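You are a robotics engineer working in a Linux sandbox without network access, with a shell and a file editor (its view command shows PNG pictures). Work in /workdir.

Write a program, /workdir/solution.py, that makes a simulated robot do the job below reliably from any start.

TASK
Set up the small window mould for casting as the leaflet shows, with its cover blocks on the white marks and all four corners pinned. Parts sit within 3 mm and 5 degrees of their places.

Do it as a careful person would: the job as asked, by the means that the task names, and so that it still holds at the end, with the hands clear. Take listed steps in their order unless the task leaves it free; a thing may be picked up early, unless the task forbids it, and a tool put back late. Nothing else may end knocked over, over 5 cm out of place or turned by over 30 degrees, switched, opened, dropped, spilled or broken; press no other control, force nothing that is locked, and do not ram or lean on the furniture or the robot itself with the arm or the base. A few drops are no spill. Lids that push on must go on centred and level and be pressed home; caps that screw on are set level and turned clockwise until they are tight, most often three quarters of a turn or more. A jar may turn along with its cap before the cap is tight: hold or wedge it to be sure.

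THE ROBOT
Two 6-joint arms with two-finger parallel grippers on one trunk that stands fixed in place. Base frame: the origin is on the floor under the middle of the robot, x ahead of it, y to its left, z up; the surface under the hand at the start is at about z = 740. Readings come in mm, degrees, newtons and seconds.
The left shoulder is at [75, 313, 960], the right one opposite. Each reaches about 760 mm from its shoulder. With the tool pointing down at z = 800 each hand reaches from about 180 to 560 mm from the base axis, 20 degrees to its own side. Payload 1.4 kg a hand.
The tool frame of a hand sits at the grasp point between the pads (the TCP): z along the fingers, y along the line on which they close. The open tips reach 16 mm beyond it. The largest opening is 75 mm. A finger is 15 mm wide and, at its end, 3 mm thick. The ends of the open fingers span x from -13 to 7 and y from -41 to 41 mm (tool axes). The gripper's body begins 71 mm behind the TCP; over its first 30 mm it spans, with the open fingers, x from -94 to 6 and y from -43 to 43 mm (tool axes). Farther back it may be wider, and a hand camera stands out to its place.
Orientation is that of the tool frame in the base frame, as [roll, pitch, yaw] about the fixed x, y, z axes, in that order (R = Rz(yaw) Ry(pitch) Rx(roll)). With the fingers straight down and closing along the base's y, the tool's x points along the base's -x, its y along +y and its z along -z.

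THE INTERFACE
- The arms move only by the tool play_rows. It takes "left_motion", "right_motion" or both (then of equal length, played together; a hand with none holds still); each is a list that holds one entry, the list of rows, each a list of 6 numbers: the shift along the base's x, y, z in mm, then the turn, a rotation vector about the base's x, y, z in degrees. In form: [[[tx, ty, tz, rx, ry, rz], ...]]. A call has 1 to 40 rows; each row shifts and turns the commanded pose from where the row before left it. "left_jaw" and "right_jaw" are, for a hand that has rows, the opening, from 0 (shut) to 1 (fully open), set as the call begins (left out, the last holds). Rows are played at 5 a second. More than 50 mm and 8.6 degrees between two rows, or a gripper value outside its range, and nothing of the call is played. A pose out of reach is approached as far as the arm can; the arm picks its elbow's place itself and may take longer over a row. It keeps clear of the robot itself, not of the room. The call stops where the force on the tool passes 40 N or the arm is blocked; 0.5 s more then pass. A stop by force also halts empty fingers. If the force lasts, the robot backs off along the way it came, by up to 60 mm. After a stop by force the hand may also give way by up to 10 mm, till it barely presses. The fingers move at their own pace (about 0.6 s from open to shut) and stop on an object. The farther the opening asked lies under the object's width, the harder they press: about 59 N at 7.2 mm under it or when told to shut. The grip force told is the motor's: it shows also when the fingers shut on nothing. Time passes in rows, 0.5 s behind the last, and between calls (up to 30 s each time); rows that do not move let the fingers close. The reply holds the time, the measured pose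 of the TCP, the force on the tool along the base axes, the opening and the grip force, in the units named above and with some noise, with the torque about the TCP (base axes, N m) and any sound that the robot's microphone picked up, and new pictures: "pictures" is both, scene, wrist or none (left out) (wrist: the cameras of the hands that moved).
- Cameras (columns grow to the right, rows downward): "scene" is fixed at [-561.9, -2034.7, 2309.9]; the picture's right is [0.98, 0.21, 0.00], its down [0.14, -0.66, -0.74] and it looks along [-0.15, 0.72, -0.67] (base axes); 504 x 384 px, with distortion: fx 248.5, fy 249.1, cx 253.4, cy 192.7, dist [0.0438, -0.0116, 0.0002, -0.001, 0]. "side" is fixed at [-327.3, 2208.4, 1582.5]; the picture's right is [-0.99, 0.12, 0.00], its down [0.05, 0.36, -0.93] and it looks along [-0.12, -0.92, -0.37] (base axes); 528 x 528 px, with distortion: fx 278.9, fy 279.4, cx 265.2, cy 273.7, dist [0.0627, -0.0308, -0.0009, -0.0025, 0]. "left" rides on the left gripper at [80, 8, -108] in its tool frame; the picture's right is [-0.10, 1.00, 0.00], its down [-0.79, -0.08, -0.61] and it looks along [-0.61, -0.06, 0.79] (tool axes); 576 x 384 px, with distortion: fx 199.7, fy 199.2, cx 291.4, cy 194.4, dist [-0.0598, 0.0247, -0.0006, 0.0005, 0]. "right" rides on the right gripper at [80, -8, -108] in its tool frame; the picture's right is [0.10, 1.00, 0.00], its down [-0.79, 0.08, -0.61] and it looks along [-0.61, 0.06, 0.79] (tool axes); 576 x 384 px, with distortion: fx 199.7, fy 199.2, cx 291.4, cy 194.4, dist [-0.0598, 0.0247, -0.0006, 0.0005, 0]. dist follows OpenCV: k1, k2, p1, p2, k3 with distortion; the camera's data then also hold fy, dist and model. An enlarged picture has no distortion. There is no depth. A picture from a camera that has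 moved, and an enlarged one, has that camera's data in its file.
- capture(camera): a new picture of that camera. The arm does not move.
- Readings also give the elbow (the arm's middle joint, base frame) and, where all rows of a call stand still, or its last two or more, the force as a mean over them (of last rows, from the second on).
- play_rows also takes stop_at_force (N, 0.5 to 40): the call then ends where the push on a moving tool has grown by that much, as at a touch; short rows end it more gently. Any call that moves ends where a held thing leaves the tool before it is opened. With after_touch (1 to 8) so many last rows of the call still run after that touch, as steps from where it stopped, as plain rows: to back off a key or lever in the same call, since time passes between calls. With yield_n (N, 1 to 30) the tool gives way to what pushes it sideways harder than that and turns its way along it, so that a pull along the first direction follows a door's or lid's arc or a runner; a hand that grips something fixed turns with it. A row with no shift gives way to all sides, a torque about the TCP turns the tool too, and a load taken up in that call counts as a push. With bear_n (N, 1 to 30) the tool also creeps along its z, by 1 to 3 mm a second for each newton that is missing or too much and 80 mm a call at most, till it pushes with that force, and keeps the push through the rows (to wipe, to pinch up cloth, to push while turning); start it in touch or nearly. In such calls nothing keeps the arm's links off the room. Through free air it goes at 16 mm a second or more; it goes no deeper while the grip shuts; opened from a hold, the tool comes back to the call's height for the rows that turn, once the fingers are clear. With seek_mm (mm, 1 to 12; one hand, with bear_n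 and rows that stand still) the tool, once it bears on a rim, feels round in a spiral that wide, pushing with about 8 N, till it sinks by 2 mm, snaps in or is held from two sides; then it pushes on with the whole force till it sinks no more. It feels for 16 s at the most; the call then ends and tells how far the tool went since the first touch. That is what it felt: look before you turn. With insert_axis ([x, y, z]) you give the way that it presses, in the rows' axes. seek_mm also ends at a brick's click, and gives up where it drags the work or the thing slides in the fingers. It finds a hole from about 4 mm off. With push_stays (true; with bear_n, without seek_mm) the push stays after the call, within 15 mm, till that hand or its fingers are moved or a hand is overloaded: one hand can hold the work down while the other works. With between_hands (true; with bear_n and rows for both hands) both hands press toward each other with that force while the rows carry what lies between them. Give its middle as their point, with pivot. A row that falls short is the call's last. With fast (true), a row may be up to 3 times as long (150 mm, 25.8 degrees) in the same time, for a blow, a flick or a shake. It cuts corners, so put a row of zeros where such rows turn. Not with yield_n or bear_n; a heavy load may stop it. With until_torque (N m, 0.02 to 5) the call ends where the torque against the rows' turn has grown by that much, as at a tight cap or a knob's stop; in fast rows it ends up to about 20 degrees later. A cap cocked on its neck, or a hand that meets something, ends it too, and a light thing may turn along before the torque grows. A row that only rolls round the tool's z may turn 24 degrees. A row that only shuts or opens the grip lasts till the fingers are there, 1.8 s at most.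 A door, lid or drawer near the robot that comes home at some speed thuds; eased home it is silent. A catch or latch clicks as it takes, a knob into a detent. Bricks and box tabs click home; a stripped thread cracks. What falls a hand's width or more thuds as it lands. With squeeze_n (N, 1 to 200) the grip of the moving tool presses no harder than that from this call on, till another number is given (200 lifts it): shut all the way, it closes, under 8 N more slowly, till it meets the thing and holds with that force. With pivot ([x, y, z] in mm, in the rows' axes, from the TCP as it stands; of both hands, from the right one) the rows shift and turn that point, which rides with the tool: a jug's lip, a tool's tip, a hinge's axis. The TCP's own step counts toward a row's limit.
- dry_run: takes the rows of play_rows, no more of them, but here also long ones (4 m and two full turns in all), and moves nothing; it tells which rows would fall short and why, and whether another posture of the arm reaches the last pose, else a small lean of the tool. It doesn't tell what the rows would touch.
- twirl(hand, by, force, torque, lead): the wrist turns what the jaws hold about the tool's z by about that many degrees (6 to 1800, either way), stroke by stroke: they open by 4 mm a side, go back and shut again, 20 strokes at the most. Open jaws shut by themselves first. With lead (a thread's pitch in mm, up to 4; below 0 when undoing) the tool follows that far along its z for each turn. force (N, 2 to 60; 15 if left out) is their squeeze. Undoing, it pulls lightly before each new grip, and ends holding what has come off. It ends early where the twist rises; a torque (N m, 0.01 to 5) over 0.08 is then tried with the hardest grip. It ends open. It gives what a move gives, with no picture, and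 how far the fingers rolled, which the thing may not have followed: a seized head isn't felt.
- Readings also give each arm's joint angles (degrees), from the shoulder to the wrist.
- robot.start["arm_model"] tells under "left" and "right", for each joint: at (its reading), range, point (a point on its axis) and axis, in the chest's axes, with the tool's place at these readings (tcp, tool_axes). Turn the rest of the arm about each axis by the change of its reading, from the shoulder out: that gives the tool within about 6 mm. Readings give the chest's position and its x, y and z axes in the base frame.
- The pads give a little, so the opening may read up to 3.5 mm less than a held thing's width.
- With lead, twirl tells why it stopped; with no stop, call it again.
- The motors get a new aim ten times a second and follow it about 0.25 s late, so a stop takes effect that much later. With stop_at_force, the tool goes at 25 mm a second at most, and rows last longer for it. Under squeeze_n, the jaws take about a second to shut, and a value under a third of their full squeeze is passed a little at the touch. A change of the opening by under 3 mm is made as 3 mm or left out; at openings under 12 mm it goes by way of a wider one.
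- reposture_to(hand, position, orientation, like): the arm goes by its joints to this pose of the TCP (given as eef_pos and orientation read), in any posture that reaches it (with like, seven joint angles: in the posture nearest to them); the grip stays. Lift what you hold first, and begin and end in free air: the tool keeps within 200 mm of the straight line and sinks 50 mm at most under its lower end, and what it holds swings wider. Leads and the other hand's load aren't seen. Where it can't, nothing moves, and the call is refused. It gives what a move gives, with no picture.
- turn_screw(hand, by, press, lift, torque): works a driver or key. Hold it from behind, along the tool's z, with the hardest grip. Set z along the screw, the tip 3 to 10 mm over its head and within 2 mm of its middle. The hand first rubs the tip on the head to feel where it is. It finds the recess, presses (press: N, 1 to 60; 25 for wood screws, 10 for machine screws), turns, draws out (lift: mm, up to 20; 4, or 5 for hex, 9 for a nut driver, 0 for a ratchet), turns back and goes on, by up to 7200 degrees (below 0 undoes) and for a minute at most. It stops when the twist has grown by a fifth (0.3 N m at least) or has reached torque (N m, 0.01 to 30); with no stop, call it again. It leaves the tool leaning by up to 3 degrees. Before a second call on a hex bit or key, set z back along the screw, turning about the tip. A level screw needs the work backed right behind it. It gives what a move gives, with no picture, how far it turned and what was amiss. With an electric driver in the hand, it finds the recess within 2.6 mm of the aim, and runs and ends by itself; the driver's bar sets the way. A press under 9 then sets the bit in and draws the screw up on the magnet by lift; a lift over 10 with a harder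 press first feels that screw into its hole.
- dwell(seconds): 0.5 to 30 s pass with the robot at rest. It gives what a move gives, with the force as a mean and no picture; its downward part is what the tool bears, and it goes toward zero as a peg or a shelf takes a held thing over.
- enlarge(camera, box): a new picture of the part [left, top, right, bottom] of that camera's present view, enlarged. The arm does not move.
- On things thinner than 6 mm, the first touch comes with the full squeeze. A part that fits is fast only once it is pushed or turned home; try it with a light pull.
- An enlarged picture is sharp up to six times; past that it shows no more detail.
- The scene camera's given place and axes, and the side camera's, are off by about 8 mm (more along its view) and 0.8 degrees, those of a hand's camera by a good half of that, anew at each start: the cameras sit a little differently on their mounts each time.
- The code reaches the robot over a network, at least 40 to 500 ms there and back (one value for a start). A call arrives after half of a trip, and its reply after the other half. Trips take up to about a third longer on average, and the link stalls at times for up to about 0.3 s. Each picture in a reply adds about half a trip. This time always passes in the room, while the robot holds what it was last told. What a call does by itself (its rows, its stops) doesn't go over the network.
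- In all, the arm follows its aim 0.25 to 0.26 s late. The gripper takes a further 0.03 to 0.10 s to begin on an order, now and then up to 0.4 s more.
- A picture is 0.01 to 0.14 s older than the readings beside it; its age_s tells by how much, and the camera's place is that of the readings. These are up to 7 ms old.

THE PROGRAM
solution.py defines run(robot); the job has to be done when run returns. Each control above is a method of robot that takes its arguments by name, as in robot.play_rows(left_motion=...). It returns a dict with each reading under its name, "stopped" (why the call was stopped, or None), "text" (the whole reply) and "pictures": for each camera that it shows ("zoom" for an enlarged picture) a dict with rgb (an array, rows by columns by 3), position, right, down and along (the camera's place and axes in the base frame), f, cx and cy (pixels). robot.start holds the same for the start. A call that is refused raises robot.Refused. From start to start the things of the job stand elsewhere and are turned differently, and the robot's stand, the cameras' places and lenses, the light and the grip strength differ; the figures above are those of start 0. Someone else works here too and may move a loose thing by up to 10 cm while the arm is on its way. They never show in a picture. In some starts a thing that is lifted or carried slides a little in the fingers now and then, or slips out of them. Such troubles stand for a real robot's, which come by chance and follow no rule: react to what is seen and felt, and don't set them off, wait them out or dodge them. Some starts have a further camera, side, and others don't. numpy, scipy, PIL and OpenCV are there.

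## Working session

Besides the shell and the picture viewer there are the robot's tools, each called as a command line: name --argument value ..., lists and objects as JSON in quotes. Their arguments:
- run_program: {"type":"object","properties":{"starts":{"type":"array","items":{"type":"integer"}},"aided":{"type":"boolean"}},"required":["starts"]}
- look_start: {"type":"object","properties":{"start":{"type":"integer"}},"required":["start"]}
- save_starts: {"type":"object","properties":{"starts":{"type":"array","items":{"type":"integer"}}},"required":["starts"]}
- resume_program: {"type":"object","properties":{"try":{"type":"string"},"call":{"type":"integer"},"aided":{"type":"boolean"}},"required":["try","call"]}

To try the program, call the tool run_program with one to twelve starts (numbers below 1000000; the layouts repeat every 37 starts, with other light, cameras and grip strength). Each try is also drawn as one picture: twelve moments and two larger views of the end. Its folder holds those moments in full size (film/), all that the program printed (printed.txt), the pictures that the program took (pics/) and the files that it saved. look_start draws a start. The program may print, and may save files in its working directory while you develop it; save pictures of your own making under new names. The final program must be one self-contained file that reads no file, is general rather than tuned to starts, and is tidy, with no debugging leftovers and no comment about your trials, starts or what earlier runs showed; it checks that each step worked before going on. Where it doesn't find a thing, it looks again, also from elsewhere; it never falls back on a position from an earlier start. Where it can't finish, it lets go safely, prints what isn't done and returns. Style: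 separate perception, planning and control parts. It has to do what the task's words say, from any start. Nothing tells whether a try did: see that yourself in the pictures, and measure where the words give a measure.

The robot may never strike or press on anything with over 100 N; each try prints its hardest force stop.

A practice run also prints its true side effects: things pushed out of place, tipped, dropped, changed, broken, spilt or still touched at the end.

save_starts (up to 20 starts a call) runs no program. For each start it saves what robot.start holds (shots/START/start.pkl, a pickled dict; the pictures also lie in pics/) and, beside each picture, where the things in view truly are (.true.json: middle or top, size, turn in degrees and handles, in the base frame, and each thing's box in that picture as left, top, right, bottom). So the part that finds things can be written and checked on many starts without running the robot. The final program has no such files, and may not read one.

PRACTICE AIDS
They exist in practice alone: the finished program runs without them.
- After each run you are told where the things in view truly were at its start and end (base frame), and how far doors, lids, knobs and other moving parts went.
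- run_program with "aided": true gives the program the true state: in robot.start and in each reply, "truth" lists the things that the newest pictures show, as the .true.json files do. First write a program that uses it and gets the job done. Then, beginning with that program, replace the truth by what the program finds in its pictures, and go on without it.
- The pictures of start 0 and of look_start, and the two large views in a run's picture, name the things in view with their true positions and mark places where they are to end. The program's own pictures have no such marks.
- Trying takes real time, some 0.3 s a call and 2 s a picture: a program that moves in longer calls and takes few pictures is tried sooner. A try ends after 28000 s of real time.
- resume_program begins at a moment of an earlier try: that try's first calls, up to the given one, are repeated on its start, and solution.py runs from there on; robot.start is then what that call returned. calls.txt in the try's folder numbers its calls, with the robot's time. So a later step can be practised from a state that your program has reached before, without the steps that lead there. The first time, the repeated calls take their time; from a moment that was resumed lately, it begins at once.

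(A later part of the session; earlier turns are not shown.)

```bash
cd /workdir && cat src/i_plan.py
```

```text
# ============================================================================ planning: grasps and moves

Move = collections.namedtuple('Move', 'risk hand thing grasp start end entry goal stroke onward', defaults=[None, None])
Move.__doc__ = """A hand takes a thing from pose start to pose end, which it first meets at the height `entry`.

If there is a stroke, the thing then goes on along the bench.
If there is an onward Move, the end is in the air and the other hand takes over there.
"""
Stroke = collections.namedtuple('Stroke', 'motion pushed')
Stroke.__doc__ = """A held thing's level motion in the world, and the thing that it pushes along if it serves as a rake."""
Stand = collections.namedtuple('Stand', 'pose entry goal stroke risks symmetry')
Stand.__doc__ = """A pose in which a thing is or could be, and for each hand and grasp its risk and the symmetry to use."""

LEAD = 35.0         # the empty hand comes and goes this far along its fingers
HOVER = 12.0        # a held thing is measured this high above where it first meets the mould
MOVE_RISK = 3.0     # what any move counts, on the scale of the risks below
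TIP_CORNERS = np.array([(6, 0, 15.5, 1), (-6.5, 0, 15.5, 1)])
HAND_CORNERS = np.array([(x, y, z, 1) for x, wide, z in ((-94, 43, -68), (-92, 43, -52), (102, 10, -113)) for y in (wide, -wide)])


def clears(kind, grasp):
    """Whether the open hand stays clear of the thing itself."""
    balls = hand_balls(grasp.width + JAW_PLAY)
    return (kind.shape.distance(carry(grasp.tool, balls[:, :3])) - balls[:, 3]).min() > 2


@functools.cache
def usable_grasps(kind, handles=False):
    return [grasp for grasp in kind.grasps + kind.handles * handles if clears(kind, grasp)]


def tip_heights(tools, widths):
    """The height of the lowest corner of the open fingertips."""
    return (tools[..., 2, :] @ TIP_CORNERS.T).min(-1) - np.abs(tools[..., 2, 1]) * (widths / 2 + 2.5)


def tool_risks(hand, room, kg, tools, widths, rise, slop=0.0):
    """The risk of bringing the hand to each tool pose, opened for the width, and lifting a load from there.

    A fingertip may just brush the table, and other things by `slop` mm. Tilted jaws get little hold of what lies on the table.
    Without a room, this is a quick and hopeful estimate from the arm's reach.
    """
    lowest = np.minimum(tip_heights(tools, widths) + 2, (tools[:, 2] @ HAND_CORNERS.T).min(1)) - TABLE
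    index, risks = np.flatnonzero((tools[:, 2, 2] < -0.35) & (lowest > 1)), np.full(len(tools), np.inf)
    tools, widths, tight = tools[index], widths[index], np.exp(-lowest[index] / 1.8)
    spare = hand.model.slack(hand.model.rough_joints(tools)) + 1
    for poses in (tools, tools @ shift(z=-LEAD), moved(tools, rise * Z)) if room else ():
        for width in np.unique(widths):
            some = np.flatnonzero((spare > 1.5) & (tight < 0.65) & (widths == width))
            if len(some):
                qs = hand.model.joints(poses[some])
                sag = gravity_torques(qs, [(5, kg, FLANGE[:3, 3])]) / hand.STIFFNESS
                spare[some] = np.minimum.reduce([spare[some], hand.model.slack(qs), slack(qs - sag) + 1])
                balls = hand_balls(width + JAW_PLAY)
                gaps = room.gaps(poses[some], balls, cap=12, floor=False) + slop
                tight[some] += np.exp(-np.maximum(np.minimum(gaps, body_gaps(hand.side, qs - sag, balls, 12)), 0) / 1.8)
    risk = 4 * tight + 3 * np.exp(-np.maximum(spare, 0) / 3) + 1 + tools[:, 2, 2] + 8 * tools[:, 2, 1] ** 2 * (lowest[index] < 9)
    risks[index] = np.where((spare > 1.5) & (tight < 0.65), risk, np.inf)
    return risks


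def nips(thing, hand, room, slop, count=20):
    """The best rough grasps of a small thing where it lies: askew, with tilted jaws, or by its near edge."""
    kind, grasps, tools = thing.kind, [], []
    corners, middle = carry(thing.pose, kind.painted.corners), carry(thing.pose, kind.middle)
    heading = np.degrees(np.arctan2(*(middle - hand.model.shoulder_place)[1::-1]))
    for yaw, lean, spin, short in itertools.product((0, 9, -9, 20, -20, 40, -40, 65, -65, 90, -90), (0, 20, 38, 48, 53, 56, 58, 60, 62),
                                                    (0, 15, -15, 30, -30, 42, -42, 55, -55), (0, 3, 6)):
        R = tool_turn(heading + yaw, lean) @ rot('z', spin)
        across = (corners - middle) @ R[:, 1]
        width = 2 * round(np.ptp(across) / 2)
        tool = frame(R, middle + R[:, 1] * (across.min() + across.max()) / 2) @ shift(0.5, 0, -12.5 - short)
        raised = max(corners[:, 2].min() - tip_heights(tool, width), 0)
        tools.append(shift(z=raised) @ tool)
        grasps.append(Grasp(inv(thing.pose) @ tools[-1], width, True, 3.5 + width / 10 + short / 2.5 + raised / 2))
    risks = tool_risks(hand, room, kind.kg, np.array(tools), np.array([grasp.width for grasp in grasps]), HOVER, slop)
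    order = np.argsort(risks + [grasp.cost for grasp in grasps])[:np.isfinite(risks).sum()]
    return list(itertools.islice((grasps[i] for i in order if clears(kind, grasps[i])), count))


def free_places(kind, rest, room, is_bare, rng, count):
    """Random poses in which a thing could be set down to rest so, on the bench or on the mould's plate."""
    size = 40 * count
    places = np.c_[rng.uniform((-130 if kind.small else -190, -520), (370, 520), (size, 2)), np.zeros(size)]
    yaws = np.where(rng.uniform(size=size) < 0.5, rng.uniform(0, 360, size), 90 * rng.integers(4, size=size))
    rest = shift(*-carry(rest, kind.centre)[:2]) @ rest
    poses = np.array([flat(*place, yaw) @ rest for place, yaw in zip(places, yaws)])
    feet = (poses[:, :2, :3] @ kind.outline.T + poses[:, :2, 3:]).transpose(0, 2, 1)
    on_plate = (np.abs(feet) < PLATE - 4).all((1, 2))
    poses[~on_plate, 2, 3] += TABLE
    free = room.gaps(moved(poses, 12 * Z), held_balls(kind, IDENTITY), cap=13) > 11.5
    return poses[free & (on_plate | (is_bare(feet).mean(1) > 0.8))][:count]


def entry_of(thing):
    """How far a thing has to rise to come clear of what it rests in."""
    if is_standing_pin(thing):
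        return PIN.entry
    in_mould = any(norm(thing.centre - carry(goal, thing.kind.centre)) < 20 for goal in thing.kind.goals)
    return thing.kind.entry if in_mould else 6.0


def obstacle_over(thing, others, lowest):
    """One of the others that the thing would meet on rising straight up, from `lowest` mm above its pose on."""
    for rise, other in itertools.product(np.arange(lowest, entry_of(thing) + HOVER, 6), others):
        if other is not thing and other.centre[2] > thing.centre[2] + lowest - 25 * (lowest == 0):
            least = 5 if lowest == 0 and other.goal is None else 0.5
            if distances_between(Thing(thing.kind, shift(z=rise) @ thing.pose), other).min() < least:
                return other
    return None


def least_risky(moves):
    return min((move for move in moves if move and np.isfinite(move.risk)), key=lambda move: move.risk, default=None)


class Transport:
    """The ways in which the hands could take one thing from where it is to other Stands.

    Grasps like those of the shunned Moves count as riskier.
    """

    def __init__(self, scout, thing, shunned=(), slop=0, nipping=False, grasps=None):
        self.scout, self.thing, self.hands, self.slop = scout, thing, scout.hands, slop
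        self.rooms = [scout.room(hand, thing, PARKED) for hand in self.hands]
        self.grasps = grasps or usable_grasps(thing.kind) + [
            grasp for hand, room in zip(self.hands, self.rooms) if nipping for grasp in nips(thing, hand, room, slop)]
        self.tools, self.widths, self.rough, costs = (np.array(column) for column in zip(*self.grasps))
        failures = np.zeros((2, len(costs)))
        for move in (move for move in shunned if move.thing.kind is thing.kind):
            alike = norm(self.tools[:, :3, :3] - move.grasp.tool[:3, :3], axis=(1, 2)) < 0.3
            failures[self.hands.index(move.hand)] += np.where(alike, 1, 0.3)
        self.costs = MOVE_RISK + costs + 1.5 * failures ** 1.5
        self.start = self.stand(thing.pose, entry_of(thing))

    @property
    def awkwardness(self):
        """The least risk of picking the thing up."""
        return (self.start.risks + self.costs).min() - MOVE_RISK

    def stand(self, pose, entry, goal=None, chosen=True, rooms=None, stroke=None):
        kind = self.thing.kind
        chosen = np.broadcast_to(chosen & ~(self.rough & (goal is not None)), self.costs.shape)
        risks = np.where(chosen, 0, np.inf)[:, None].repeat(len(kind.symmetries), 1)
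        for place in [pose] if stroke is None else [pose, *way(pose, stroke.motion @ pose, pace=60)]:
            tools = place @ kind.symmetries[:, None] @ self.tools
            for row, hand, room in zip(risks, self.hands, rooms or self.rooms):
                some = np.nonzero(np.isfinite(row))
                found = tool_risks(hand, room, kind.kg, tools[some], self.widths[some[1]], entry + HOVER, self.slop * (place is self.thing.pose))
                row[some] = np.maximum(row[some], found)
        return Stand(pose, entry, goal, stroke, risks.min(1), risks.argmin(1))

    def move(self, start, end):
        """The least risky Move from Stand to Stand."""
        risks = start.risks + end.risks + self.costs
        h, g = np.unravel_index(np.argmin(risks), risks.shape)
        poses = (stand.pose @ self.thing.kind.symmetries[stand.symmetry[h, g]] for stand in (start, end))
        return Move(risks[h, g], self.hands[h], self.thing, self.grasps[g], *poses, end.entry, end.goal, end.stroke)

    def by_way_of(self, spots, start, end, chosen, direct):
        """The first Move on the safest way from Stand to Stand, on which the thing may be set down at spots and taken anew.

        Spots are rated hopefully until they come to lie on the best way. Returns None if there is no way.
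        """
        stands = [self.stand(*spot, chosen=chosen, rooms=(None, None)) for spot in spots] + [end]
        risks = np.array([stand.risks for stand in stands])
        toll = np.array([norm(pose[:2, 3]) / 400 + (entry == 0) for pose, entry in spots])
        unchecked, last = np.r_[np.ones(len(spots), bool), False], len(spots)
        for count in range(200 if spots else 0):
            left = np.r_[np.full(last, np.inf), 0]
            for _ in range(4):
                onward = (risks + left[:, None, None]).min(0) + self.costs
                left[:-1] = (risks[:-1] + onward).min((1, 2)) + toll + unchecked[:-1] * count / 8
            totals = (start.risks + self.costs + risks).min((1, 2)) + left
            chain = [np.argmin(totals if direct else totals[:-1])]
            if not np.isfinite(totals[chain[0]]):
                return None
            while chain[-1] != last:
                chain.append(np.argmin((risks[chain[-1]] + self.costs + risks).min((1, 2)) + left))
            if not unchecked[chain].any():
                return self.move(start, stands[chain[0]])._replace(risk=totals[chain[0]])
            for k in (k for k in chain if unchecked[k]):
                stands[k] = self.stand(*spots[k], chosen=chosen)
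                risks[k], unchecked[k] = stands[k].risks, False
        return None

    def roundabout(self, start, goal, direct=True, aside=False):
        """The first Move on a way to the goal that leads over other places, or None. `aside` keeps these off the plate."""
        kind, scout, end = self.thing.kind, self.scout, self.stand(goal, self.thing.kind.entry, goal)
        if np.isinf(start.risks.min() + end.risks.min()):
            return None
        spots = [(other, kind.entry) for other in scout.open_goals(kind) if other is not goal and kind.shape.endless and not aside]
        for rests, chosen in ((kind.rests[:1], np.isfinite(start.risks) | np.isfinite(end.risks)), (kind.rests, True)):
            for rest in rests:
                places = free_places(kind, rest, self.rooms[0], scout.is_bare, scout.rng, 500 // len(rests))
                spots += [(pose, 0.0) for pose in places if not aside or (np.abs(pose[:2, 3]) > PLATE).any()]
            move = self.by_way_of(spots, start, end, chosen, direct and not aside)
            if move:
                return move
        return None

    def handover(self, goal):
        """A Move in which one hand lifts and turns a toppled thing, for the other to take it and stand it up; or None."""
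        rng, kind, offers = self.scout.rng, self.thing.kind, []
        for place, yaw, roll in rng.uniform(((-90, -90, 140), (0, 0, 0), (20, 20, 20)), ((120, 90, 220), (360,) * 3, (70,) * 3), (600, 3, 3)):
            pose = frame(rot('z', yaw[0]) @ rot('x', roll[0]), place)
            air = self.stand(pose, 0.0, rooms=(None, None))
            giving, taking = (self.start.risks + air.risks + self.costs).min(1), (air.risks + self.costs)[:, ~self.rough].min(1)
            offers += [(giving[h] + taking[1 - h], h, pose) for h in (0, 1)]
        for risk, h, pose in sorted(offers, key=lambda offer: offer[0])[:12]:
            giver, gives = self.hands[h], (np.arange(2) == h)[:, None]
            lift = self.move(self.start, self.stand(pose, 0.0, chosen=gives))
            if np.isfinite(lift.risk):
                beside = self.scout.room(self.hands[1 - h], self.thing, giver.model.joints(lift.end @ lift.grasp.tool))
                air = self.stand(pose, 0.0, chosen=~gives & ~self.rough, rooms=(beside, beside))
                onward = self.roundabout(air, goal, direct=False)
                if onward:
                    return lift._replace(onward=onward)
        return None


# ============================================================================ planning: what is out of reach

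def remoteness(scout, place):
    """A risk that grows with how far out a place is."""
    return max(min(norm((place - hand.model.shoulder_place)[:2]) for hand in scout.hands) - 600, 0) / 20


def slides_freely(kind, room, pose, motion, gap):
    """Whether a thing can go along the bench and stay `gap` mm from the obstacles, or no nearer than it is at first."""
    gaps = room.gaps(np.array([pose, *way(pose, motion @ pose, pace=12)]), held_balls(kind, IDENTITY), cap=gap, floor=False)
    return gaps.min() > gaps[0] - 1 and gaps[-1] > gap - 1


def plan_drag(scout, thing, goal, shunned):
    """A Move that drags a thing over the bench to where it can be lifted to its goal, or at least nearer; or None."""
    kind, moves = thing.kind, []
    lifts, drags = Transport(scout, thing, shunned), Transport(scout, thing, shunned, grasps=usable_grasps(kind, handles=True))
    end, start = lifts.stand(goal, kind.entry, goal), drags.stand(thing.pose, -HOVER)
    for x, y, turn in scout.rng.uniform((-130, -220, -45), (20, 220, 45), (3000, 3)) * scout.rng.uniform(0.2, 1, (3000, 1)):
        motion = shift(*thing.centre) @ flat(x, y, 0, turn) @ shift(*-thing.centre)
        if len(moves) < 150 and slides_freely(kind, lifts.rooms[0], thing.pose, motion, 10):
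            move = drags.move(start._replace(risks=0), drags.stand(thing.pose, -HOVER, None, np.isfinite(start.risks), stroke=Stroke(motion, None)))
            if np.isfinite(move.risk):
                onward = lifts.move(lifts.stand(motion @ thing.pose, entry_of(thing)), end).risk
                hope = 14 + remoteness(scout, carry(motion, thing.centre))
                moves.append(move._replace(start=move.end, risk=move.risk + min(onward, hope) + norm((x, y, 2 * turn)) / 150))
    return least_risky(moves)


class Raking:
    """Plans how a rod, held as a rake, draws in a small thing that would be hard to pick up once it is due."""

    HARD, HOPELESS = 5.3, 9.0
    GAP = 11.0      # the rod comes down this far behind the thing
    NOTCHES = [(flat(x, y, 22.3), BAR.entry) for x in (0, -30) for y in (66, 22, -22, -66)]

    def __init__(self, scout, thing):
        earlier = STEPS[:STEPS.index(thing.kind)]
        self.scout, self.thing, self.later = scout, thing, copy.copy(scout)
        self.later.things = [t for t in scout.things if t.kind not in (*earlier, thing.kind)]
        self.later.things += [Thing(kind, goal) for kind in earlier for goal in kind.goals]
        self.inward = min((hand.model.shoulder_place - thing.centre for hand in scout.hands), key=norm)
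        hard = self.HARD if remoteness(scout, thing.centre) else self.HOPELESS
        self.needed = not is_standing_pin(thing) and self.awkwardness(thing.pose) >= hard

    def awkwardness(self, pose):
        return min(Transport(self.later, Thing(self.thing.kind, pose)).awkwardness, self.HOPELESS)

    def burden(self, pose, room):
        """How bad it is to have the thing at this pose: hard to pick up, far out, and then also barred from coming nearer."""
        awkwardness, far = self.awkwardness(pose), remoteness(self.scout, carry(pose, self.thing.kind.centre))
        ways = (shift(*turn_towards(self.inward) @ rot('z', slant) @ X * 90) for slant in (0, 25, -25))
        barred = awkwardness > self.HARD and not any(slides_freely(self.thing.kind, room, pose, motion, 8) for motion in ways)
        return awkwardness + (3 * (awkwardness - self.HARD) if barred else far)

    def random_stroke(self):
        """A pose in which a rod has its low end behind the thing, a Stroke from there, and the risk of passing the thing by."""
        rng, middle = self.scout.rng, carry(self.thing.pose, self.thing.kind.middle)
        side, (slant, overshoot, steepness, length) = rng.choice((1, -1)), rng.uniform((5, 8, 0.12, 35), (120, 40, 1, 160))
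        push, outward = (turn_towards(self.inward) @ rot('z', side * slant) @ np.diag([1, side, 1])).T[:2]
        rear = ((carry(self.thing.pose, self.thing.kind.outline) - middle) @ push).min()
        tip = (middle + outward * overshoot + push * (rear - self.GAP - 3)) * (1, 1, 0) + Z * (TABLE + 3)
        turn = turn_towards(outward) @ rot('y', np.degrees(np.arctan(steepness * 11 / (overshoot + 6))))
        return frame(turn, tip) @ shift(x=-135), Stroke(shift(*length * push), self.thing), 3 * np.exp((10 - overshoot) / 8) + steepness ** 3

    def outcomes(self, stroke):
        """The two likeliest poses of the thing after a stroke, which turns it square to the rod."""
        thing, travel = self.thing, stroke.motion[:3, 3]
        push, lengthwise = unit(travel), thing.pose[:3, np.ptp(thing.kind.outline, axis=0).argmax()]
        rear, turn = (carry(thing.pose, thing.kind.outline) @ push).min(), wrap(yaw_of(turn_towards(push) @ turn_towards(lengthwise).T), 90)
        poses = [nudged(thing.pose, thing.centre, (0, 0, 0, 0, 0, by)) for by in (turn, turn - 90 * np.sign(turn))]
        return [moved(pose, travel + push * (rear - self.GAP - (carry(pose, thing.kind.outline) @ push).min())) for pose in poses]

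    def plan(self, rod, shunned):
        """The best stroke with this rod, or a Move that first lays the rod out for the other hand; None if nothing helps."""
        scout, thing, offers = self.scout, self.thing, []
        ways = Transport(scout, rod, shunned, grasps=usable_grasps(ROD, handles=True))
        room = Room([(t.pose, t.kind.boxes) for t in scout.things if t not in (rod, thing)])
        now = self.burden(thing.pose, room)
        strokes = [(pose, stroke, toll) for pose, stroke, toll in (self.random_stroke() for _ in range(1500))
                   if room.gaps(np.array([pose, *way(pose, stroke.motion @ pose, pace=15)]), held_balls(ROD, IDENTITY), 5, False).min() > 4
                   and slides_freely(thing.kind, room, thing.pose, stroke.motion, 8)]
        for pose, stroke, toll in sorted(strokes, key=lambda entry: remoteness(scout, carry(entry[1].motion, thing.centre))):
            hopeful = len(offers) < 20 and np.isfinite(ways.stand(pose, 18, rooms=(None, None), stroke=stroke).risks)
            if np.any(hopeful) and (left := np.dot((0.7, 0.3), [self.burden(after, room) for after in self.outcomes(stroke)])) < now - 1:
                end = ways.stand(pose, 18, None, hopeful, stroke=stroke)
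                offers += [end._replace(risks=end.risks + 2 * left + toll)] * int(np.isfinite(end.risks).any())
        best = sorted(offers, key=lambda end: (end.risks + ways.costs).min())[:4]
        return least_risky([ways.move(ways.start, end) for end in offers] + [ways.by_way_of(self.NOTCHES, ways.start, end, True, False) for end in best])


# ============================================================================ planning: what to do next

class Planner:
    """Chooses the next Move in the room that a Scout keeps."""

    def __init__(self, scout):
        self.scout, self.shunned, self.unrakable = scout, [], []

    def next_rake(self, due, only=None):
        """A Move towards raking in what lies too far out, or None. Blocks are raked when their turn comes, pins before the rods go in."""
        scout, kind = self.scout, {BLOCK: BLOCK, ROD: PIN}.get(due)
        rakings = [Raking(scout, thing) for thing in scout.all_of(kind) if thing.goal is None and thing not in self.unrakable]
        if kind is PIN or all(raking.needed for raking in rakings):
            rods = [t for t in scout.all_of(ROD) if t is only] or [t for t in scout.all_of(ROD) if t.goal is None]
            for raking in sorted((raking for raking in rakings if raking.needed), key=lambda raking: remoteness(scout, raking.thing.centre)):
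                move = least_risky(raking.plan(rod, self.shunned) for rod in rods)
                if move:
                    return move
                self.unrakable.append(raking.thing)
        return None

    def next_move(self, kind, only=None):
        """A Move towards filling the goals of a kind, or None. It is a Move with the thing `only`, if that serves."""
        return self.next_rake(kind, only) or self.next_transport(kind, only)

    def next_transport(self, kind, only):
        """A Move that brings a thing nearer to a goal of its kind, or takes away what is in the way; or None.

        Only if nothing else helps may the fingers brush what lies beside the thing.
        """
        goals, loose = self.scout.open_goals(kind), [t for t in self.scout.all_of(kind) if t.goal is None]
        others = [t for t in self.scout.things if t.kind in STEPS and (t.goal is None or STEPS.index(t.kind) > STEPS.index(kind))]
        blocking = [t for t in (obstacle_over(Thing(kind, goal), others, 0) for goal in goals) if t]
        uncovered = [t for t in loose if obstacle_over(t, others, 3) is None]
        due = [t for t in loose if t is only] or blocking or [t for t in loose if any(t.bound_for is goal for goal in goals)]
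        thing = (due or uncovered or loose)[0]
        for _ in range(3):
            cover = obstacle_over(thing, others, 3)
            thing, due = (cover, [cover]) if cover else (thing, due)
        free = [goal for goal in goals if obstacle_over(Thing(kind, goal), [t for t in others if t is not thing], 0) is None]
        for slop in (0, 3, 7):
            if thing.kind is not kind or not free:
                move = self.detour(thing, thing.kind.goals[0] if thing.goal is None else thing.goal, slop, aside=True)
            else:
                move = (due and self.towards([thing], [goal for goal in free if goal is thing.bound_for], slop)
                        or due and self.towards([thing], free, slop) or self.towards(uncovered, free, slop))
            if move:
                return move
        return None

    def towards(self, things, goals, slop):
        """The next Move that one of the things makes towards one of the goals: the hardest goal first, if all can be filled."""
        easy, options = 2 * MOVE_RISK + 2, []
        for thing in things if goals else ():
            ways = Transport(self.scout, thing, self.shunned, slop)
            options.append([(ways.move(ways.start, ways.stand(goal, thing.kind.entry, goal)), ways.awkwardness) for goal in goals])
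        direct = [min(column, key=lambda option: (min(option[0].risk, easy), option[1]))[0] for column in zip(*options)]
        for move in sorted(direct, key=lambda move: move.risk * (1 if len(things) < len(goals) else -1)):
            best = move if move.risk <= easy else self.detour(move.thing, move.goal, slop)
            if best:
                move.thing.bound_for = move.goal
                return best
        return None

    def detour(self, thing, goal, slop, aside=False):
        """The first Move on any way to the goal, or None."""
        ways = Transport(self.scout, thing, self.shunned, slop)
        if thing.kind.small and not is_standing_pin(thing) and ways.awkwardness > 6:
            ways = Transport(self.scout, thing, self.shunned, slop, nipping=True)
        toppled = thing.kind in (LONG_WALL, SHORT_WALL) and lean_of(thing.pose) > 20
        move = ways.roundabout(ways.start, goal, aside=aside) or (ways.handover(goal) if toppled else None)
        if thing.kind is FRAME and not aside and not slop and thing.centre[2] < 7 and (move is None or move.risk > 12):
            return least_risky([move, plan_drag(self.scout, thing, goal, self.shunned)])
        return move

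    def retreat(self, hand, width, origin):
        """A Move that rids the hand of what it holds, best at the pose `origin` if that is given; or None."""
        scout, thing, kind = self.scout, hand.held, hand.held.kind
        ways = Transport(scout, thing, grasps=[Grasp(inv(hand.grip), width, True, 0)])
        spots = [] if origin is None else [(-3, origin, entry_of(Thing(kind, origin)))]
        for rest in kind.lies:
            spots += [(0, pose, 0.0) for pose in free_places(kind, rest, ways.rooms[0], scout.is_bare, scout.rng, 150)]
        h, moves = scout.hands.index(hand), []
        chosen = (np.arange(2) == h)[:, None]
        hopes = [toll + ways.stand(pose, entry, None, chosen, (None, None)).risks.min() + norm(pose[:3, 3] - thing.centre) / 300
                 for toll, pose, entry in spots]
        for i in np.argsort(hopes)[:30]:
            _, pose, entry = spots[i]
            end = ways.stand(pose, entry, None, chosen)
            pose = pose @ kind.symmetries[end.symmetry[h, 0]]
            moves.append(Move(hopes[i] + end.risks.min(), hand, thing, ways.grasps[0], thing.pose, pose, entry, None))
        return least_risky(moves)


def drift(thing, point):
    """How far, sideways, a part in the mould has a point of it from where its goal would have it."""
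    return (carry(thing.pose @ inv(thing.goal), point) - point) * (1, 1, 0)


def way_in(move, things):
    """The poses through which a held thing goes down into its place, from the one at which it is measured.

    Long walls lean on their dowels from inside, which leaves the most room between them. A short wall
    has a millimetre to spare, so it dips one end in first and feels along to the long wall with it.
    """
    kind, end = move.thing.kind, move.end
    walls = {k: [t for t in things if t.kind is k and t.goal is not None] for k in (LONG_WALL, SHORT_WALL)}
    top = shift(z=move.entry + HOVER)
    if move.goal is None:
        return np.array([top @ end, end])
    if kind is LONG_WALL:
        return np.array([top @ end, shift(z=6) @ end, end @ shift(y=1.2)])
    if kind is SHORT_WALL:
        end = shift(*np.mean([drift(wall, end[:3, 3]) for wall in walls[LONG_WALL]], axis=0)) @ end
        dips = [(-3, 65, 3), (-3, 50, 3), (1.5, 50, 3), (2.5, 50, 3), (2, 44, 0.5), (0, 38, 0), (0, 0, 0)]
        return np.array([end @ frame(rot('y', tilt), (x, 0, z)) for x, z, tilt in dips])
    if kind is PIN:
        wall = min(walls[SHORT_WALL], key=lambda wall: norm(wall.centre - end[:3, 3]))
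        end = shift(*drift(wall, end[:3, 3])) @ end
    return np.array([top @ end, end])


def way_along(move, grip):
    """The tool poses of a rake's stroke: from above, down until the rod's end bears on the bench, along, and off the thing."""
    level, motion = move.end @ inv(grip), move.stroke.motion
    lever = min(carry(move.end, ROD.outline), key=lambda point: point[2]) - level[:3, 3]
    dipped = stepped(level, np.r_[0, 0, 0, np.cross(Z, unit(lever)) * np.degrees(4 / norm(lever))])
    top, off = shift(z=move.entry + HOVER), moved(motion @ level, -4 * unit(motion[:3, 3]))
    return np.array([top @ level, dipped, motion @ dipped, off, top @ off])
```

```bash
cd /workdir && cat src/j_control.py src/k_scout.py
```

```text
# ============================================================================ control: one hand

class Trouble(Exception):
    """A step did not go as planned."""


class Hand:
    """Moves one arm and takes its pictures. Poses are true ones in the world; q are joint readings.

    The joints stick, so slow moves carry a dither that is just strong enough to free them.
    """

    DITHER, DITHER_PER_TORQUE = np.array([0.55, 0.35, -0.62, 0.46, 0.5, 0.38]), np.array([0, 0.095, 0, 0, 0, 0])
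    STIFFNESS = np.array([1.4, 1.4, 1.4, 0.17, 0.17, 0.17])
    FULL_OPENING = 75.0

    def __init__(self, robot, side):
        self.robot, self.side = robot, side
        self.held, self.grip, self.held_width, self.nudge, self.wood = None, None, 0.0, np.eye(4), []
        self._read(robot.start)
        self.model = ArmModel(side, inv(self.reading) @ camera_pose(robot.start['pictures'][side]))
        self.aim, self.bias, self.adrift, self.halts = self.reading, np.zeros(6), True, 0

    def _read(self, reply):
        turn = Rotation.from_euler('xyz', reply[self.side + '_orientation'], degrees=True)
        self.reading = frame(turn.as_matrix(), reply[self.side + '_eef_pos'])
        self.q, self.opening = backward(self.side, self.reading), reply[self.side + '_opening']
        self.posture = [float(angle) for angle in reply[self.side + '_joint angles']]
        self._place_held()
        return reply

    def _call(self, control, **arguments):
        try:
            return self._read(getattr(self.robot, control)(**arguments))
        except self.robot.Refused as refusal:
            self.aim, self.adrift = self.reading, True
            raise Trouble(f'the {self.side} arm refused: {refusal}') from None

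    def _place_held(self):
        if self.held:
            self.held.pose = self.tool @ self.grip

    @property
    def weight(self):
        return 9.81 * self.held.kind.kg if self.held else 0.0

    def load(self, q, push=0.0):
        """The joint torques from what is held, while it or else the fingertips bear down on something with `push` N."""
        force = self.weight - np.asarray(push, float)[..., None]
        if not force.any():
            return np.zeros(q.shape)
        place = FLANGE @ sided(self.side, self.grip @ shift(*self.held.kind.centre) if self.held else shift(z=15))
        return force * gravity_torques(q, [(5, 1 / 9.81, place[:3, 3])])

    def tools(self, q, push=0.0):
        """Tool poses for joint readings; nudge is what the last picture added to the arm's model."""
        return self.nudge @ self.model.tool(q, self.load(q, push))

    @property
    def tool(self):
        return self.tools(self.q)

    def believe(self, camera):
        """Takes the camera to be at this pose, for as long as the hand stays near."""
        self.nudge = camera @ inv(self.tool @ self.model.seat) @ self.nudge
        self._place_held()

    def joints(self, poses, push=0.0):
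        poses = inv(self.nudge) @ poses
        qs = self.model.joints(poses)
        load = self.load(qs, push)
        return self.model.joints(poses, load) if load.any() else qs

    def reaches(self, poses, spare=0.5):
        return np.asarray(self.model.slack(self.joints(poses)) > spare)

    def within_reach(self, poses):
        """The poses, drawn in by a few mm where the arm falls short of them."""
        for _ in range(4):
            short = ~self.reaches(poses)
            if not short.any():
                return poses
            poses = moved(poses, short[..., None] * unit(self.model.shoulder_place - poses[..., :3, 3]))
        raise Trouble(f'a pose is out of the {self.side} arm\'s reach')

    def _play(self, aims):
        """Sends the arm through joint aims, one row each, or several where a step is too long for a row."""
        rows = []
        for pose in forward(self.side, aims):
            for part in way(self.aim, pose, pace=34) if norm(step(self.aim, pose) * (1, 1, 1, 6, 6, 6)) > 48 else [pose]:
                row = step(self.aim, part).round(1)
                self.aim = stepped(self.aim, row)
                rows.append(row.tolist())
        for first in range(0, len(rows), 40):
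            reply = self._call('play_rows', **{self.side + '_motion': [rows[first:first + 40]]})
            stopped = reply['stopped'] or ('out of reach' in reply['text'] and 'it does not get any farther')
            if stopped or (self.held and not self.still_holds()):
                self.aim, self.bias, self.adrift = self.reading, np.zeros(6), True
                raise Trouble(f'the {self.side} arm stopped: ' + (stopped or 'its fingers are empty'))

    def _aims(self, qs, push=0.0):
        return qs + self.bias - self.load(qs, push) / self.STIFFNESS

    def _dithered(self, aims, strength, rest):
        """The aims, with `rest` more rows at the last, shaken by a dither that dies away at the end."""
        aims = np.vstack([aims, np.tile(aims[-1], (rest, 1))])
        strength = np.r_[strength * np.ones(len(aims) - rest), np.linspace(1.2, 0.8, rest - 2), 0.45, 0]
        torques = np.abs(gravity_torques(aims, LINK_MASSES) + self.load(aims))
        beat = (-1.0) ** np.arange(len(aims)) * strength
        return aims + beat[:, None] * (self.DITHER + self.DITHER_PER_TORQUE * torques)

    def resync(self):
        """Gives the arm, in free air, an absolute pose to hold, so that later rows add up from a known place."""
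        aim = forward(self.side, self._aims(self.q))
        place, turn = aim[:3, 3].round(1), Rotation.from_matrix(aim[:3, :3]).as_euler('xyz', degrees=True).round(1)
        self._call('reposture_to', hand=self.side, position=place.tolist(), orientation=turn.tolist(), like=self.posture)
        self.aim, self.adrift, self.halts = frame(Rotation.from_euler('xyz', turn, degrees=True).as_matrix(), place), False, 0

    def travel(self, qs, gaps, rest=3):
        """Follows a route, the slower the less room there is."""
        aims = np.vstack([backward(self.side, self.aim), self._aims(qs[1:])])
        sizes = stride(forward(self.side, aims), aims) + 1e-3
        pace = np.interp(np.minimum(gaps[1:], gaps[:-1]), (8, 15, 25), (4, 8, 22 if self.held else 32))
        way = np.cumsum(sizes) - sizes / 2
        pace = np.minimum(pace, 7 + 0.4 * np.minimum(way, sizes.sum() - way))
        pace = (pace + 0.4 * np.abs(way[:, None] - way)).min(1)
        clock = np.r_[0, np.cumsum(sizes / pace)]
        ticks = np.linspace(0, clock[-1], int(clock[-1]) + 2)[1:]
        rows = np.stack([np.interp(ticks, clock, column) for column in aims.T], 1)
        self._play(self._dithered(rows, np.interp(np.interp(ticks, clock[1:], pace), (8, 12), (1.1, 0)), rest))

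    def glide(self, poses, push=0.0, rest=8, dither=1.2):
        """A slow move with one row for each pose."""
        qs = self.joints(self.within_reach(poses), push)
        self._play(self._dithered(self._aims(qs, push), dither, rest))

    def settle(self, pose, tolerance=0.9, tries=5):
        """Comes to rest at a pose close by, in free air. Returns what is left of the way there."""
        pose = self.within_reach(pose)
        for attempt in range(tries):
            self.glide(pose[None], rest=13)
            self.bias = np.clip(self.bias + (self.joints(pose) - self.q) * (0.8 if attempt == 0 else 0.5), -1.5, 1.5)
            miss = step(self.tool, pose)
            if norm(miss[:3] * (1, 1, 0.6)) < tolerance and norm(miss[3:]) < tolerance / 2:
                break
        return miss

    def _stand_still(self, **options):
        return self._call('play_rows', **{self.side + '_motion': [[[0.0] * 6] * 2]}, **options)

    def set_jaw(self, width, squeeze=200):
        self._stand_still(squeeze_n=squeeze, **{self.side + '_jaw': min(width / self.FULL_OPENING, 1.0)})

    def close_on(self, thing, grasp):
        """Shuts the fingers. Tells whether they stand as they would on the thing, which then counts as held."""
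        self.set_jaw(0, thing.kind.squeeze)
        if max(grasp.width * (0.55 if grasp.rough else 1) - 3.8, 1.0) < self.opening < grasp.width + 1.5 + 3 * grasp.rough:
            self.held, self.grip, self.held_width = thing, inv(grasp.tool), self.opening
            self._place_held()
        return self.held is not None

    def still_holds(self):
        return self.opening > 0.4 * self.held_width

    def shoot(self, focus=()):
        """A Shot from here, with an enlarged picture of each group of points in focus."""
        pictures = [self._stand_still(pictures='wrist')['pictures'][self.side]]
        camera, view = self.tool @ self.model.seat, View(pictures[0])
        size = np.array([view.width, view.height])
        for points in focus:
            local = carry(inv(camera), points)
            pixels = view.project(local[view.shows(local)])
            if len(pixels):
                half = size / 2 * max(((np.ptp(pixels, axis=0) + 30) / size).max(), 0.22)
                middle = np.clip((pixels.min(0) + pixels.max(0)) / 2, half, size - half)
                if half[0] < 0.36 * size[0]:
                    corners = np.r_[middle - half, middle + half].round().astype(int).tolist()
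                    pictures.append(self.robot.enlarge(camera=self.side, box=corners)['pictures']['zoom'])
        return Shot(pictures, camera, self.model.camera_spread(self.q), self.model.seat, self.opening)

# ============================================================================ the job: getting about and looking

class Missing(Trouble):
    """A thing is not where it was thought to be."""

    def __init__(self, thing):
        super().__init__(f'a {thing.kind.name} is not where it was')
        self.thing = thing


class Scout:
    """Keeps the picture of the room, moves the hands through it and looks around."""

    ABOVE_ALL = 75.0

    def __init__(self, robot):
        self.hands = [Hand(robot, side) for side in SIDES]
        self.rng = np.random.default_rng(0)
        self.trunk, self.mould, self.is_bare = Thing(TRUNK, np.eye(4)), None, None
        self.things, self.phantoms, self.floor = [self.trunk], [], self.ABOVE_ALL
        self.set_world(flat(400, 50, 745))

    def set_world(self, origin):
        for hand in self.hands:
            hand.model.robot_place = inv(origin) @ hand.model.robot_place
        self.trunk.pose = inv(origin) @ self.trunk.pose

    @property
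    def screens(self):
        return [(TRUNK.shape, self.trunk.pose, 8)]

    def other(self, hand):
        return self.hands[hand is self.hands[0]]

    def room(self, hand, skip=None, others_q=None):
        """What the hand has to keep clear of, with the other arm where it is or at the given joint readings."""
        other = self.other(hand)
        boxes = [(t.pose, t.kind.boxes) for t in self.things if t not in (hand.held, skip)]
        return Room(boxes + arm_boxes(other.model, other.q if others_q is None else others_q), self.floor)

    def balls(self, hand):
        balls = hand_balls(hand.opening)
        return np.vstack([balls, held_balls(hand.held.kind, hand.grip)]) if hand.held else balls

    def go(self, hand, goal, rest=3):
        """Takes the hand, with what it holds, to the goal's joint readings."""
        hand.nudge = np.eye(4)
        if np.abs(goal - hand.q).max() > 0.3:
            route = plan_route(hand, self.room(hand), self.balls(hand), goal, self.rng)
            if route is None:
                raise Trouble(f'the {hand.side} hand finds no free way')
            hand.travel(*route, rest=rest)

    def park(self, hand):
        if np.abs(hand.q - PARKED).max() > 6:
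            self.go(hand, PARKED)

    def take_turn(self, hand):
        """Makes way for this hand."""
        self.park(self.other(hand))
        hand.nudge = np.eye(4)

    def look(self, hand, focus=()):
        """A Shot; if it shows the mould, the camera's place is measured on it and the arm's model learns."""
        shot, other = hand.shoot(focus), self.other(hand)
        shot.add_hand(inv(shot.camera) @ other.tool, other.opening)
        shot.fixed = fix_camera(shot, self.things)
        if shot.fixed:
            hand.model.learn(hand.q, hand.load(hand.q), shot.camera, shot.cov)
            hand.believe(shot.camera)
        return shot

    def start_up(self):
        """Finds the mould, calibrates both arms on it and takes stock of the bench."""
        for hand in self.hands:
            hand.resync()
            hand.set_jaw(4)
        shots = {}
        for hand in self.hands:
            self.take_turn(hand)
            self.meet_mould(hand)
            shots[hand] = list(self.calibrate(hand))[2:]
        (read_a, true_a), (read_b, true_b) = (hand.model.anchor() for hand in self.hands)
        turn = rot('z', np.degrees(np.arctan2(*(true_b - true_a)[1::-1]) - np.arctan2(*(read_b - read_a)[1::-1])))
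        self.trunk.pose = frame(turn, (true_a + true_b - turn @ (read_a + read_b)) / 2)
        self.take_stock(shots)

    def take_stock(self, shots):
        """Finds what is on the bench, and surveys it again while one of the larger things has not turned up."""
        large = (LONG_WALL, SHORT_WALL, FRAME, PIN_BLOCK, RACK, BAR, ROD)
        for _ in range(3):
            chart = self.survey(shots)
            for kind in filter(self.missing, (*large, PIN, BLOCK)):
                self.things += find_things(chart, kind, self.things, self.missing(kind))
            if not any(map(self.missing, large)):
                break
        self.floor, self.is_bare = TABLE, chart.bareness()
        for holder in 2 * self.all_of(PIN_BLOCK):
            if self.missing(PIN):
                self.search_near(Thing(PIN, holder.pose))

    def meet_mould(self, hand):
        """Finds the mould with a camera whose place is still known only roughly."""
        middle = np.array([(x, y, 0.0) for x in (-60, 0, 60) for y in (-80, 0, 80)])
        room = self.room(hand)
        for attempt in range(8):
            poses = viewpoints(hand, room, middle * (1 + attempt / 3), (330, 420), self.rng, 60 + 500 // (1 + attempt) ** 2, 60)
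            worth = view_worth(poses @ hand.model.seat, middle * 1.8, self.screens).sum(1)
            self.go(hand, hand.joints(poses[np.argmax(worth + 3 * -poses[:, 2, 2])]))
            shot = hand.shoot()
            pose = find_mould(shot)
            if pose is not None:
                if self.mould is None:
                    self.set_world(flat(*pose[:2, 3], 0, yaw_of(pose)))
                    self.mould = Thing(MOULD, np.eye(4))
                    self.things += [self.mould, Thing(BENCH_BACK, np.eye(4))]
                return hand.model.learn(hand.q, 0.0, inv(pose) @ shot.camera, np.diag([0.5, 0.5, 0.5, 0.15, 0.15, 0.15]) ** 2)
        raise Trouble('the mould is nowhere to be seen')

    def calibrate(self, hand, views=9):
        """Looks at the mould from the postures about which the arm's model is the least sure."""
        for _ in range(2 * views):
            done = len(hand.model.sightings)
            if done >= views:
                return
            poses = viewpoints(hand, self.room(hand), MOULD_FEATURES, (200, 380), self.rng, 500, 50 if done < 4 else 25)
            poses = poses[np.argsort(-view_worth(poses @ hand.model.seat, MOULD_FEATURES, self.screens).sum(1).clip(0, 4.5), kind='stable')[:25]]
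            qs = hand.joints(poses)
            unsure = np.array([np.sqrt(np.diag(hand.model.camera_spread(q)) @ (1, 1, 1, 9, 9, 9)) for q in qs])
            self.go(hand, qs[np.argmin(np.abs(unsure - 14))])
            shot = self.look(hand)
            if shot.fixed:
                yield shot
        if len(hand.model.sightings) < 5:
            raise Trouble(f'the {hand.side} camera does not make out the mould')

    def best_view(self, hand, cells, wanted, taken, screens):
        """(worth, pose) of the viewpoint that shows the most of the wanted cells, away from the cameras taken so far."""
        targets = cells[self.rng.choice(len(cells), 200, p=wanted / wanted.sum())]
        poses = viewpoints(hand, self.room(hand), targets, (260, 400), self.rng, 400)
        if not len(poses):
            return 0.0, None
        cameras, share = poses @ hand.model.seat, 1 / (1 + np.abs(hand.joints(poses) - hand.q).max(1) / 400)
        for camera in taken:
            share *= np.minimum(0.5 + norm(cameras[:, :3, 3] - camera[:3, 3], axis=1) / 300, 1)
        best = np.argsort(-share * (view_worth(cameras, cells, self.screens) @ wanted))[:60 if screens else 1]
        worth = share[best] * (view_worth(cameras[best], cells, self.screens + screens) @ wanted)
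        return worth.max(), poses[best[np.argmax(worth)]]

    def sweep(self, hand, cells, wanted, views, enough=3.0):
        """Shots that cover the wanted cells; what they show is struck off."""
        self.take_turn(hand)
        screens, taken = [(t.kind.shape, t.pose, 0) for t in self.things if t.kind in (LONG_WALL, SHORT_WALL, PIN_BLOCK)], []
        for _ in range(views):
            worth, pose = self.best_view(hand, cells, wanted, taken, screens)
            if worth < enough:
                return
            self.go(hand, hand.joints(pose))
            shot = self.look(hand)
            taken.append(shot.camera)
            wanted *= 1 - 0.8 * view_worth(shot.camera[None], cells, self.screens)[0] * shot.shows(cells, self.things)
            yield shot

    def paint(self, hand, shots):
        """Tells the shots what the bench's wood looks like to this hand's camera."""
        hand.wood += [tones for tones in (wood_tones(shot, self.things) for shot in shots) if tones is not None]
        for shot in shots:
            shot.wood = np.median(hand.wood, axis=0)
        return shots

    def surface(self):
        """Places all over the bench, just above whatever is known to be there."""
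        return np.c_[BENCH[:, :2], ground_map(self.things)(BENCH[:, :2]) + 6]

    def survey(self, shots, cells=OFF_MOULD):
        """A Chart of these cells of the bench. shots holds each hand's earlier ones, and takes in the new."""
        for hand, side in zip(self.hands[::-1], (-1, 1)):
            wanted = (side * BENCH[:, 1] > -40) * cells * 1.0
            shots[hand] = self.paint(hand, shots.get(hand, []) + list(self.sweep(hand, self.surface(), wanted, 8)))
        return Chart(sum(shots.values(), []), self.things)

    def all_of(self, kind):
        return [thing for thing in self.things if thing.kind is kind]

    def open_goals(self, kind):
        return [goal for goal in kind.goals if not any(thing.goal is goal for thing in self.things)]

    def missing(self, kind):
        return max(len(kind.goals), 1) - len(self.all_of(kind))

    def nearest_hands(self, place):
        return sorted(self.hands, key=lambda hand: norm(place - hand.model.anchor()[1]))

    def look_at(self, hand, thing, cov=None, distances=(230, 350), least=20.0):
        """A Shot with close-ups of the thing's features, from where the hand sees them best; None if it can't.

        Views across the direction in which the thing's place is known worst, by its covariance, are preferred.
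        """
        other, room = self.other(hand), self.room(hand)
        poses = viewpoints(hand, room, thing.centre[None], distances, self.rng, 1200, least)
        if other.held:
            side = np.sign(hand.model.anchor()[1][1] - other.model.anchor()[1][1])
            nearest = (side * carry(other.tool, [(0, 0, 0), (-44, 0, -166)])[:, 1]).max()
            poses = poses[side * poses[:, 1, 3] > nearest + 130]
        if not len(poses):
            return None
        poses = poses[:150]
        cameras, groups = poses @ hand.model.seat, [group[::len(group) // 4 + 1] for group in thing.features]
        screens = self.screens + [(shape, other.tool, 8) for shape in (PALM, *FINGERS.values())]
        near = [(t.kind.shape, t.pose, -0.5) for t in self.things if t is self.mould
                or (t is not thing and t.kind in (FRAME, LONG_WALL, SHORT_WALL) and distances_between(t, thing).min() < 30)]
        shown = np.array([view_worth(cameras, group, screens + near).mean(1) for group in groups])
        worth = shown.min(0) + shown.mean(0) + 0.5 * view_worth(cameras, MOULD_FEATURES, screens).mean(1)
        if cov is not None:
            worth *= 1.3 - (unit(cameras[:, :3, 3] - thing.centre) @ np.linalg.eigh(cov[:3, :3])[1][:, -1]) ** 2
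        self.go(hand, hand.joints(poses[np.argmax(worth / (1 + np.abs(hand.joints(poses) - hand.q).max(1) / 600))]))
        return self.look(hand, thing.features)

    def sight(self, shot, thing, cov, starts=None, least=0.45):
        """Measures the thing in a shot, as far as that shows it. Returns its covariance.

        The thing counts as missing unless the `least` share of its edges is found.
        """
        if shot is None or shot.shows(carry(thing.pose, thing.kind.outline), self.things, thing).mean() < 0.06:
            return cov
        before = thing.pose, shot.camera
        fit, cov = measure(shot, thing, self.things, cov, starts)
        if fit.support < least - 0.1 * thing.kind.shape.endless:
            thing.pose, shot.camera = before
            raise Missing(thing)
        return cov

    def identify(self, thing):
        """Makes sure, by close looks, that a thing which may have tumbled is there, and how it lies."""
        cov, looks = loose_spread(thing), 0
        for hand in self.nearest_hands(thing.centre):
            self.take_turn(hand)
            for _ in range(2 - looks):
                shot = self.look_at(hand, thing, cov)
                if shot:
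                    wide = cov + 0.1 * loose_spread(thing)
                    cov, looks = self.sight(shot, thing, wide, tumbled_poses(thing), least=0.55), looks + 1
            if looks == 2:
                break
        if thing.kind.small and not is_standing_pin(thing):
            bed_down(thing, cov, ground_map([other for other in self.things if other is not thing]))

    def recover(self, chart, kind):
        """Takes up the missing things of a kind that the chart shows, however they lie. Tells whether there were any."""
        known = len(self.things)
        for thing in find_things(chart, kind, self.things, self.missing(kind) + 2, fallen=True, phantoms=self.phantoms):
            if self.missing(kind):
                with contextlib.suppress(Missing):
                    self.things.append(thing)
                    self.identify(thing)
                    if is_possible(thing, self.things[:-1], strict=False):
                        continue
                self.phantoms.append(self.things.pop())
        return len(self.things) > known

    def search_near(self, last):
        """Looks for a thing around the place where it was last."""
        kind, place, shots = last.kind, last.centre[:2], []
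        near = norm(BENCH[:, :2] - place, axis=1) < 110 + kind.radius
        for hand in self.nearest_hands(last.centre) if near.any() else ():
            fresh = self.paint(hand, list(self.sweep(hand, self.surface()[near], np.ones(near.sum()), 4, enough=1.0)))
            shots += fresh
            if fresh and self.recover(Chart(shots, self.things, place - 150 - kind.radius, place + 150 + kind.radius), kind):
                return
```

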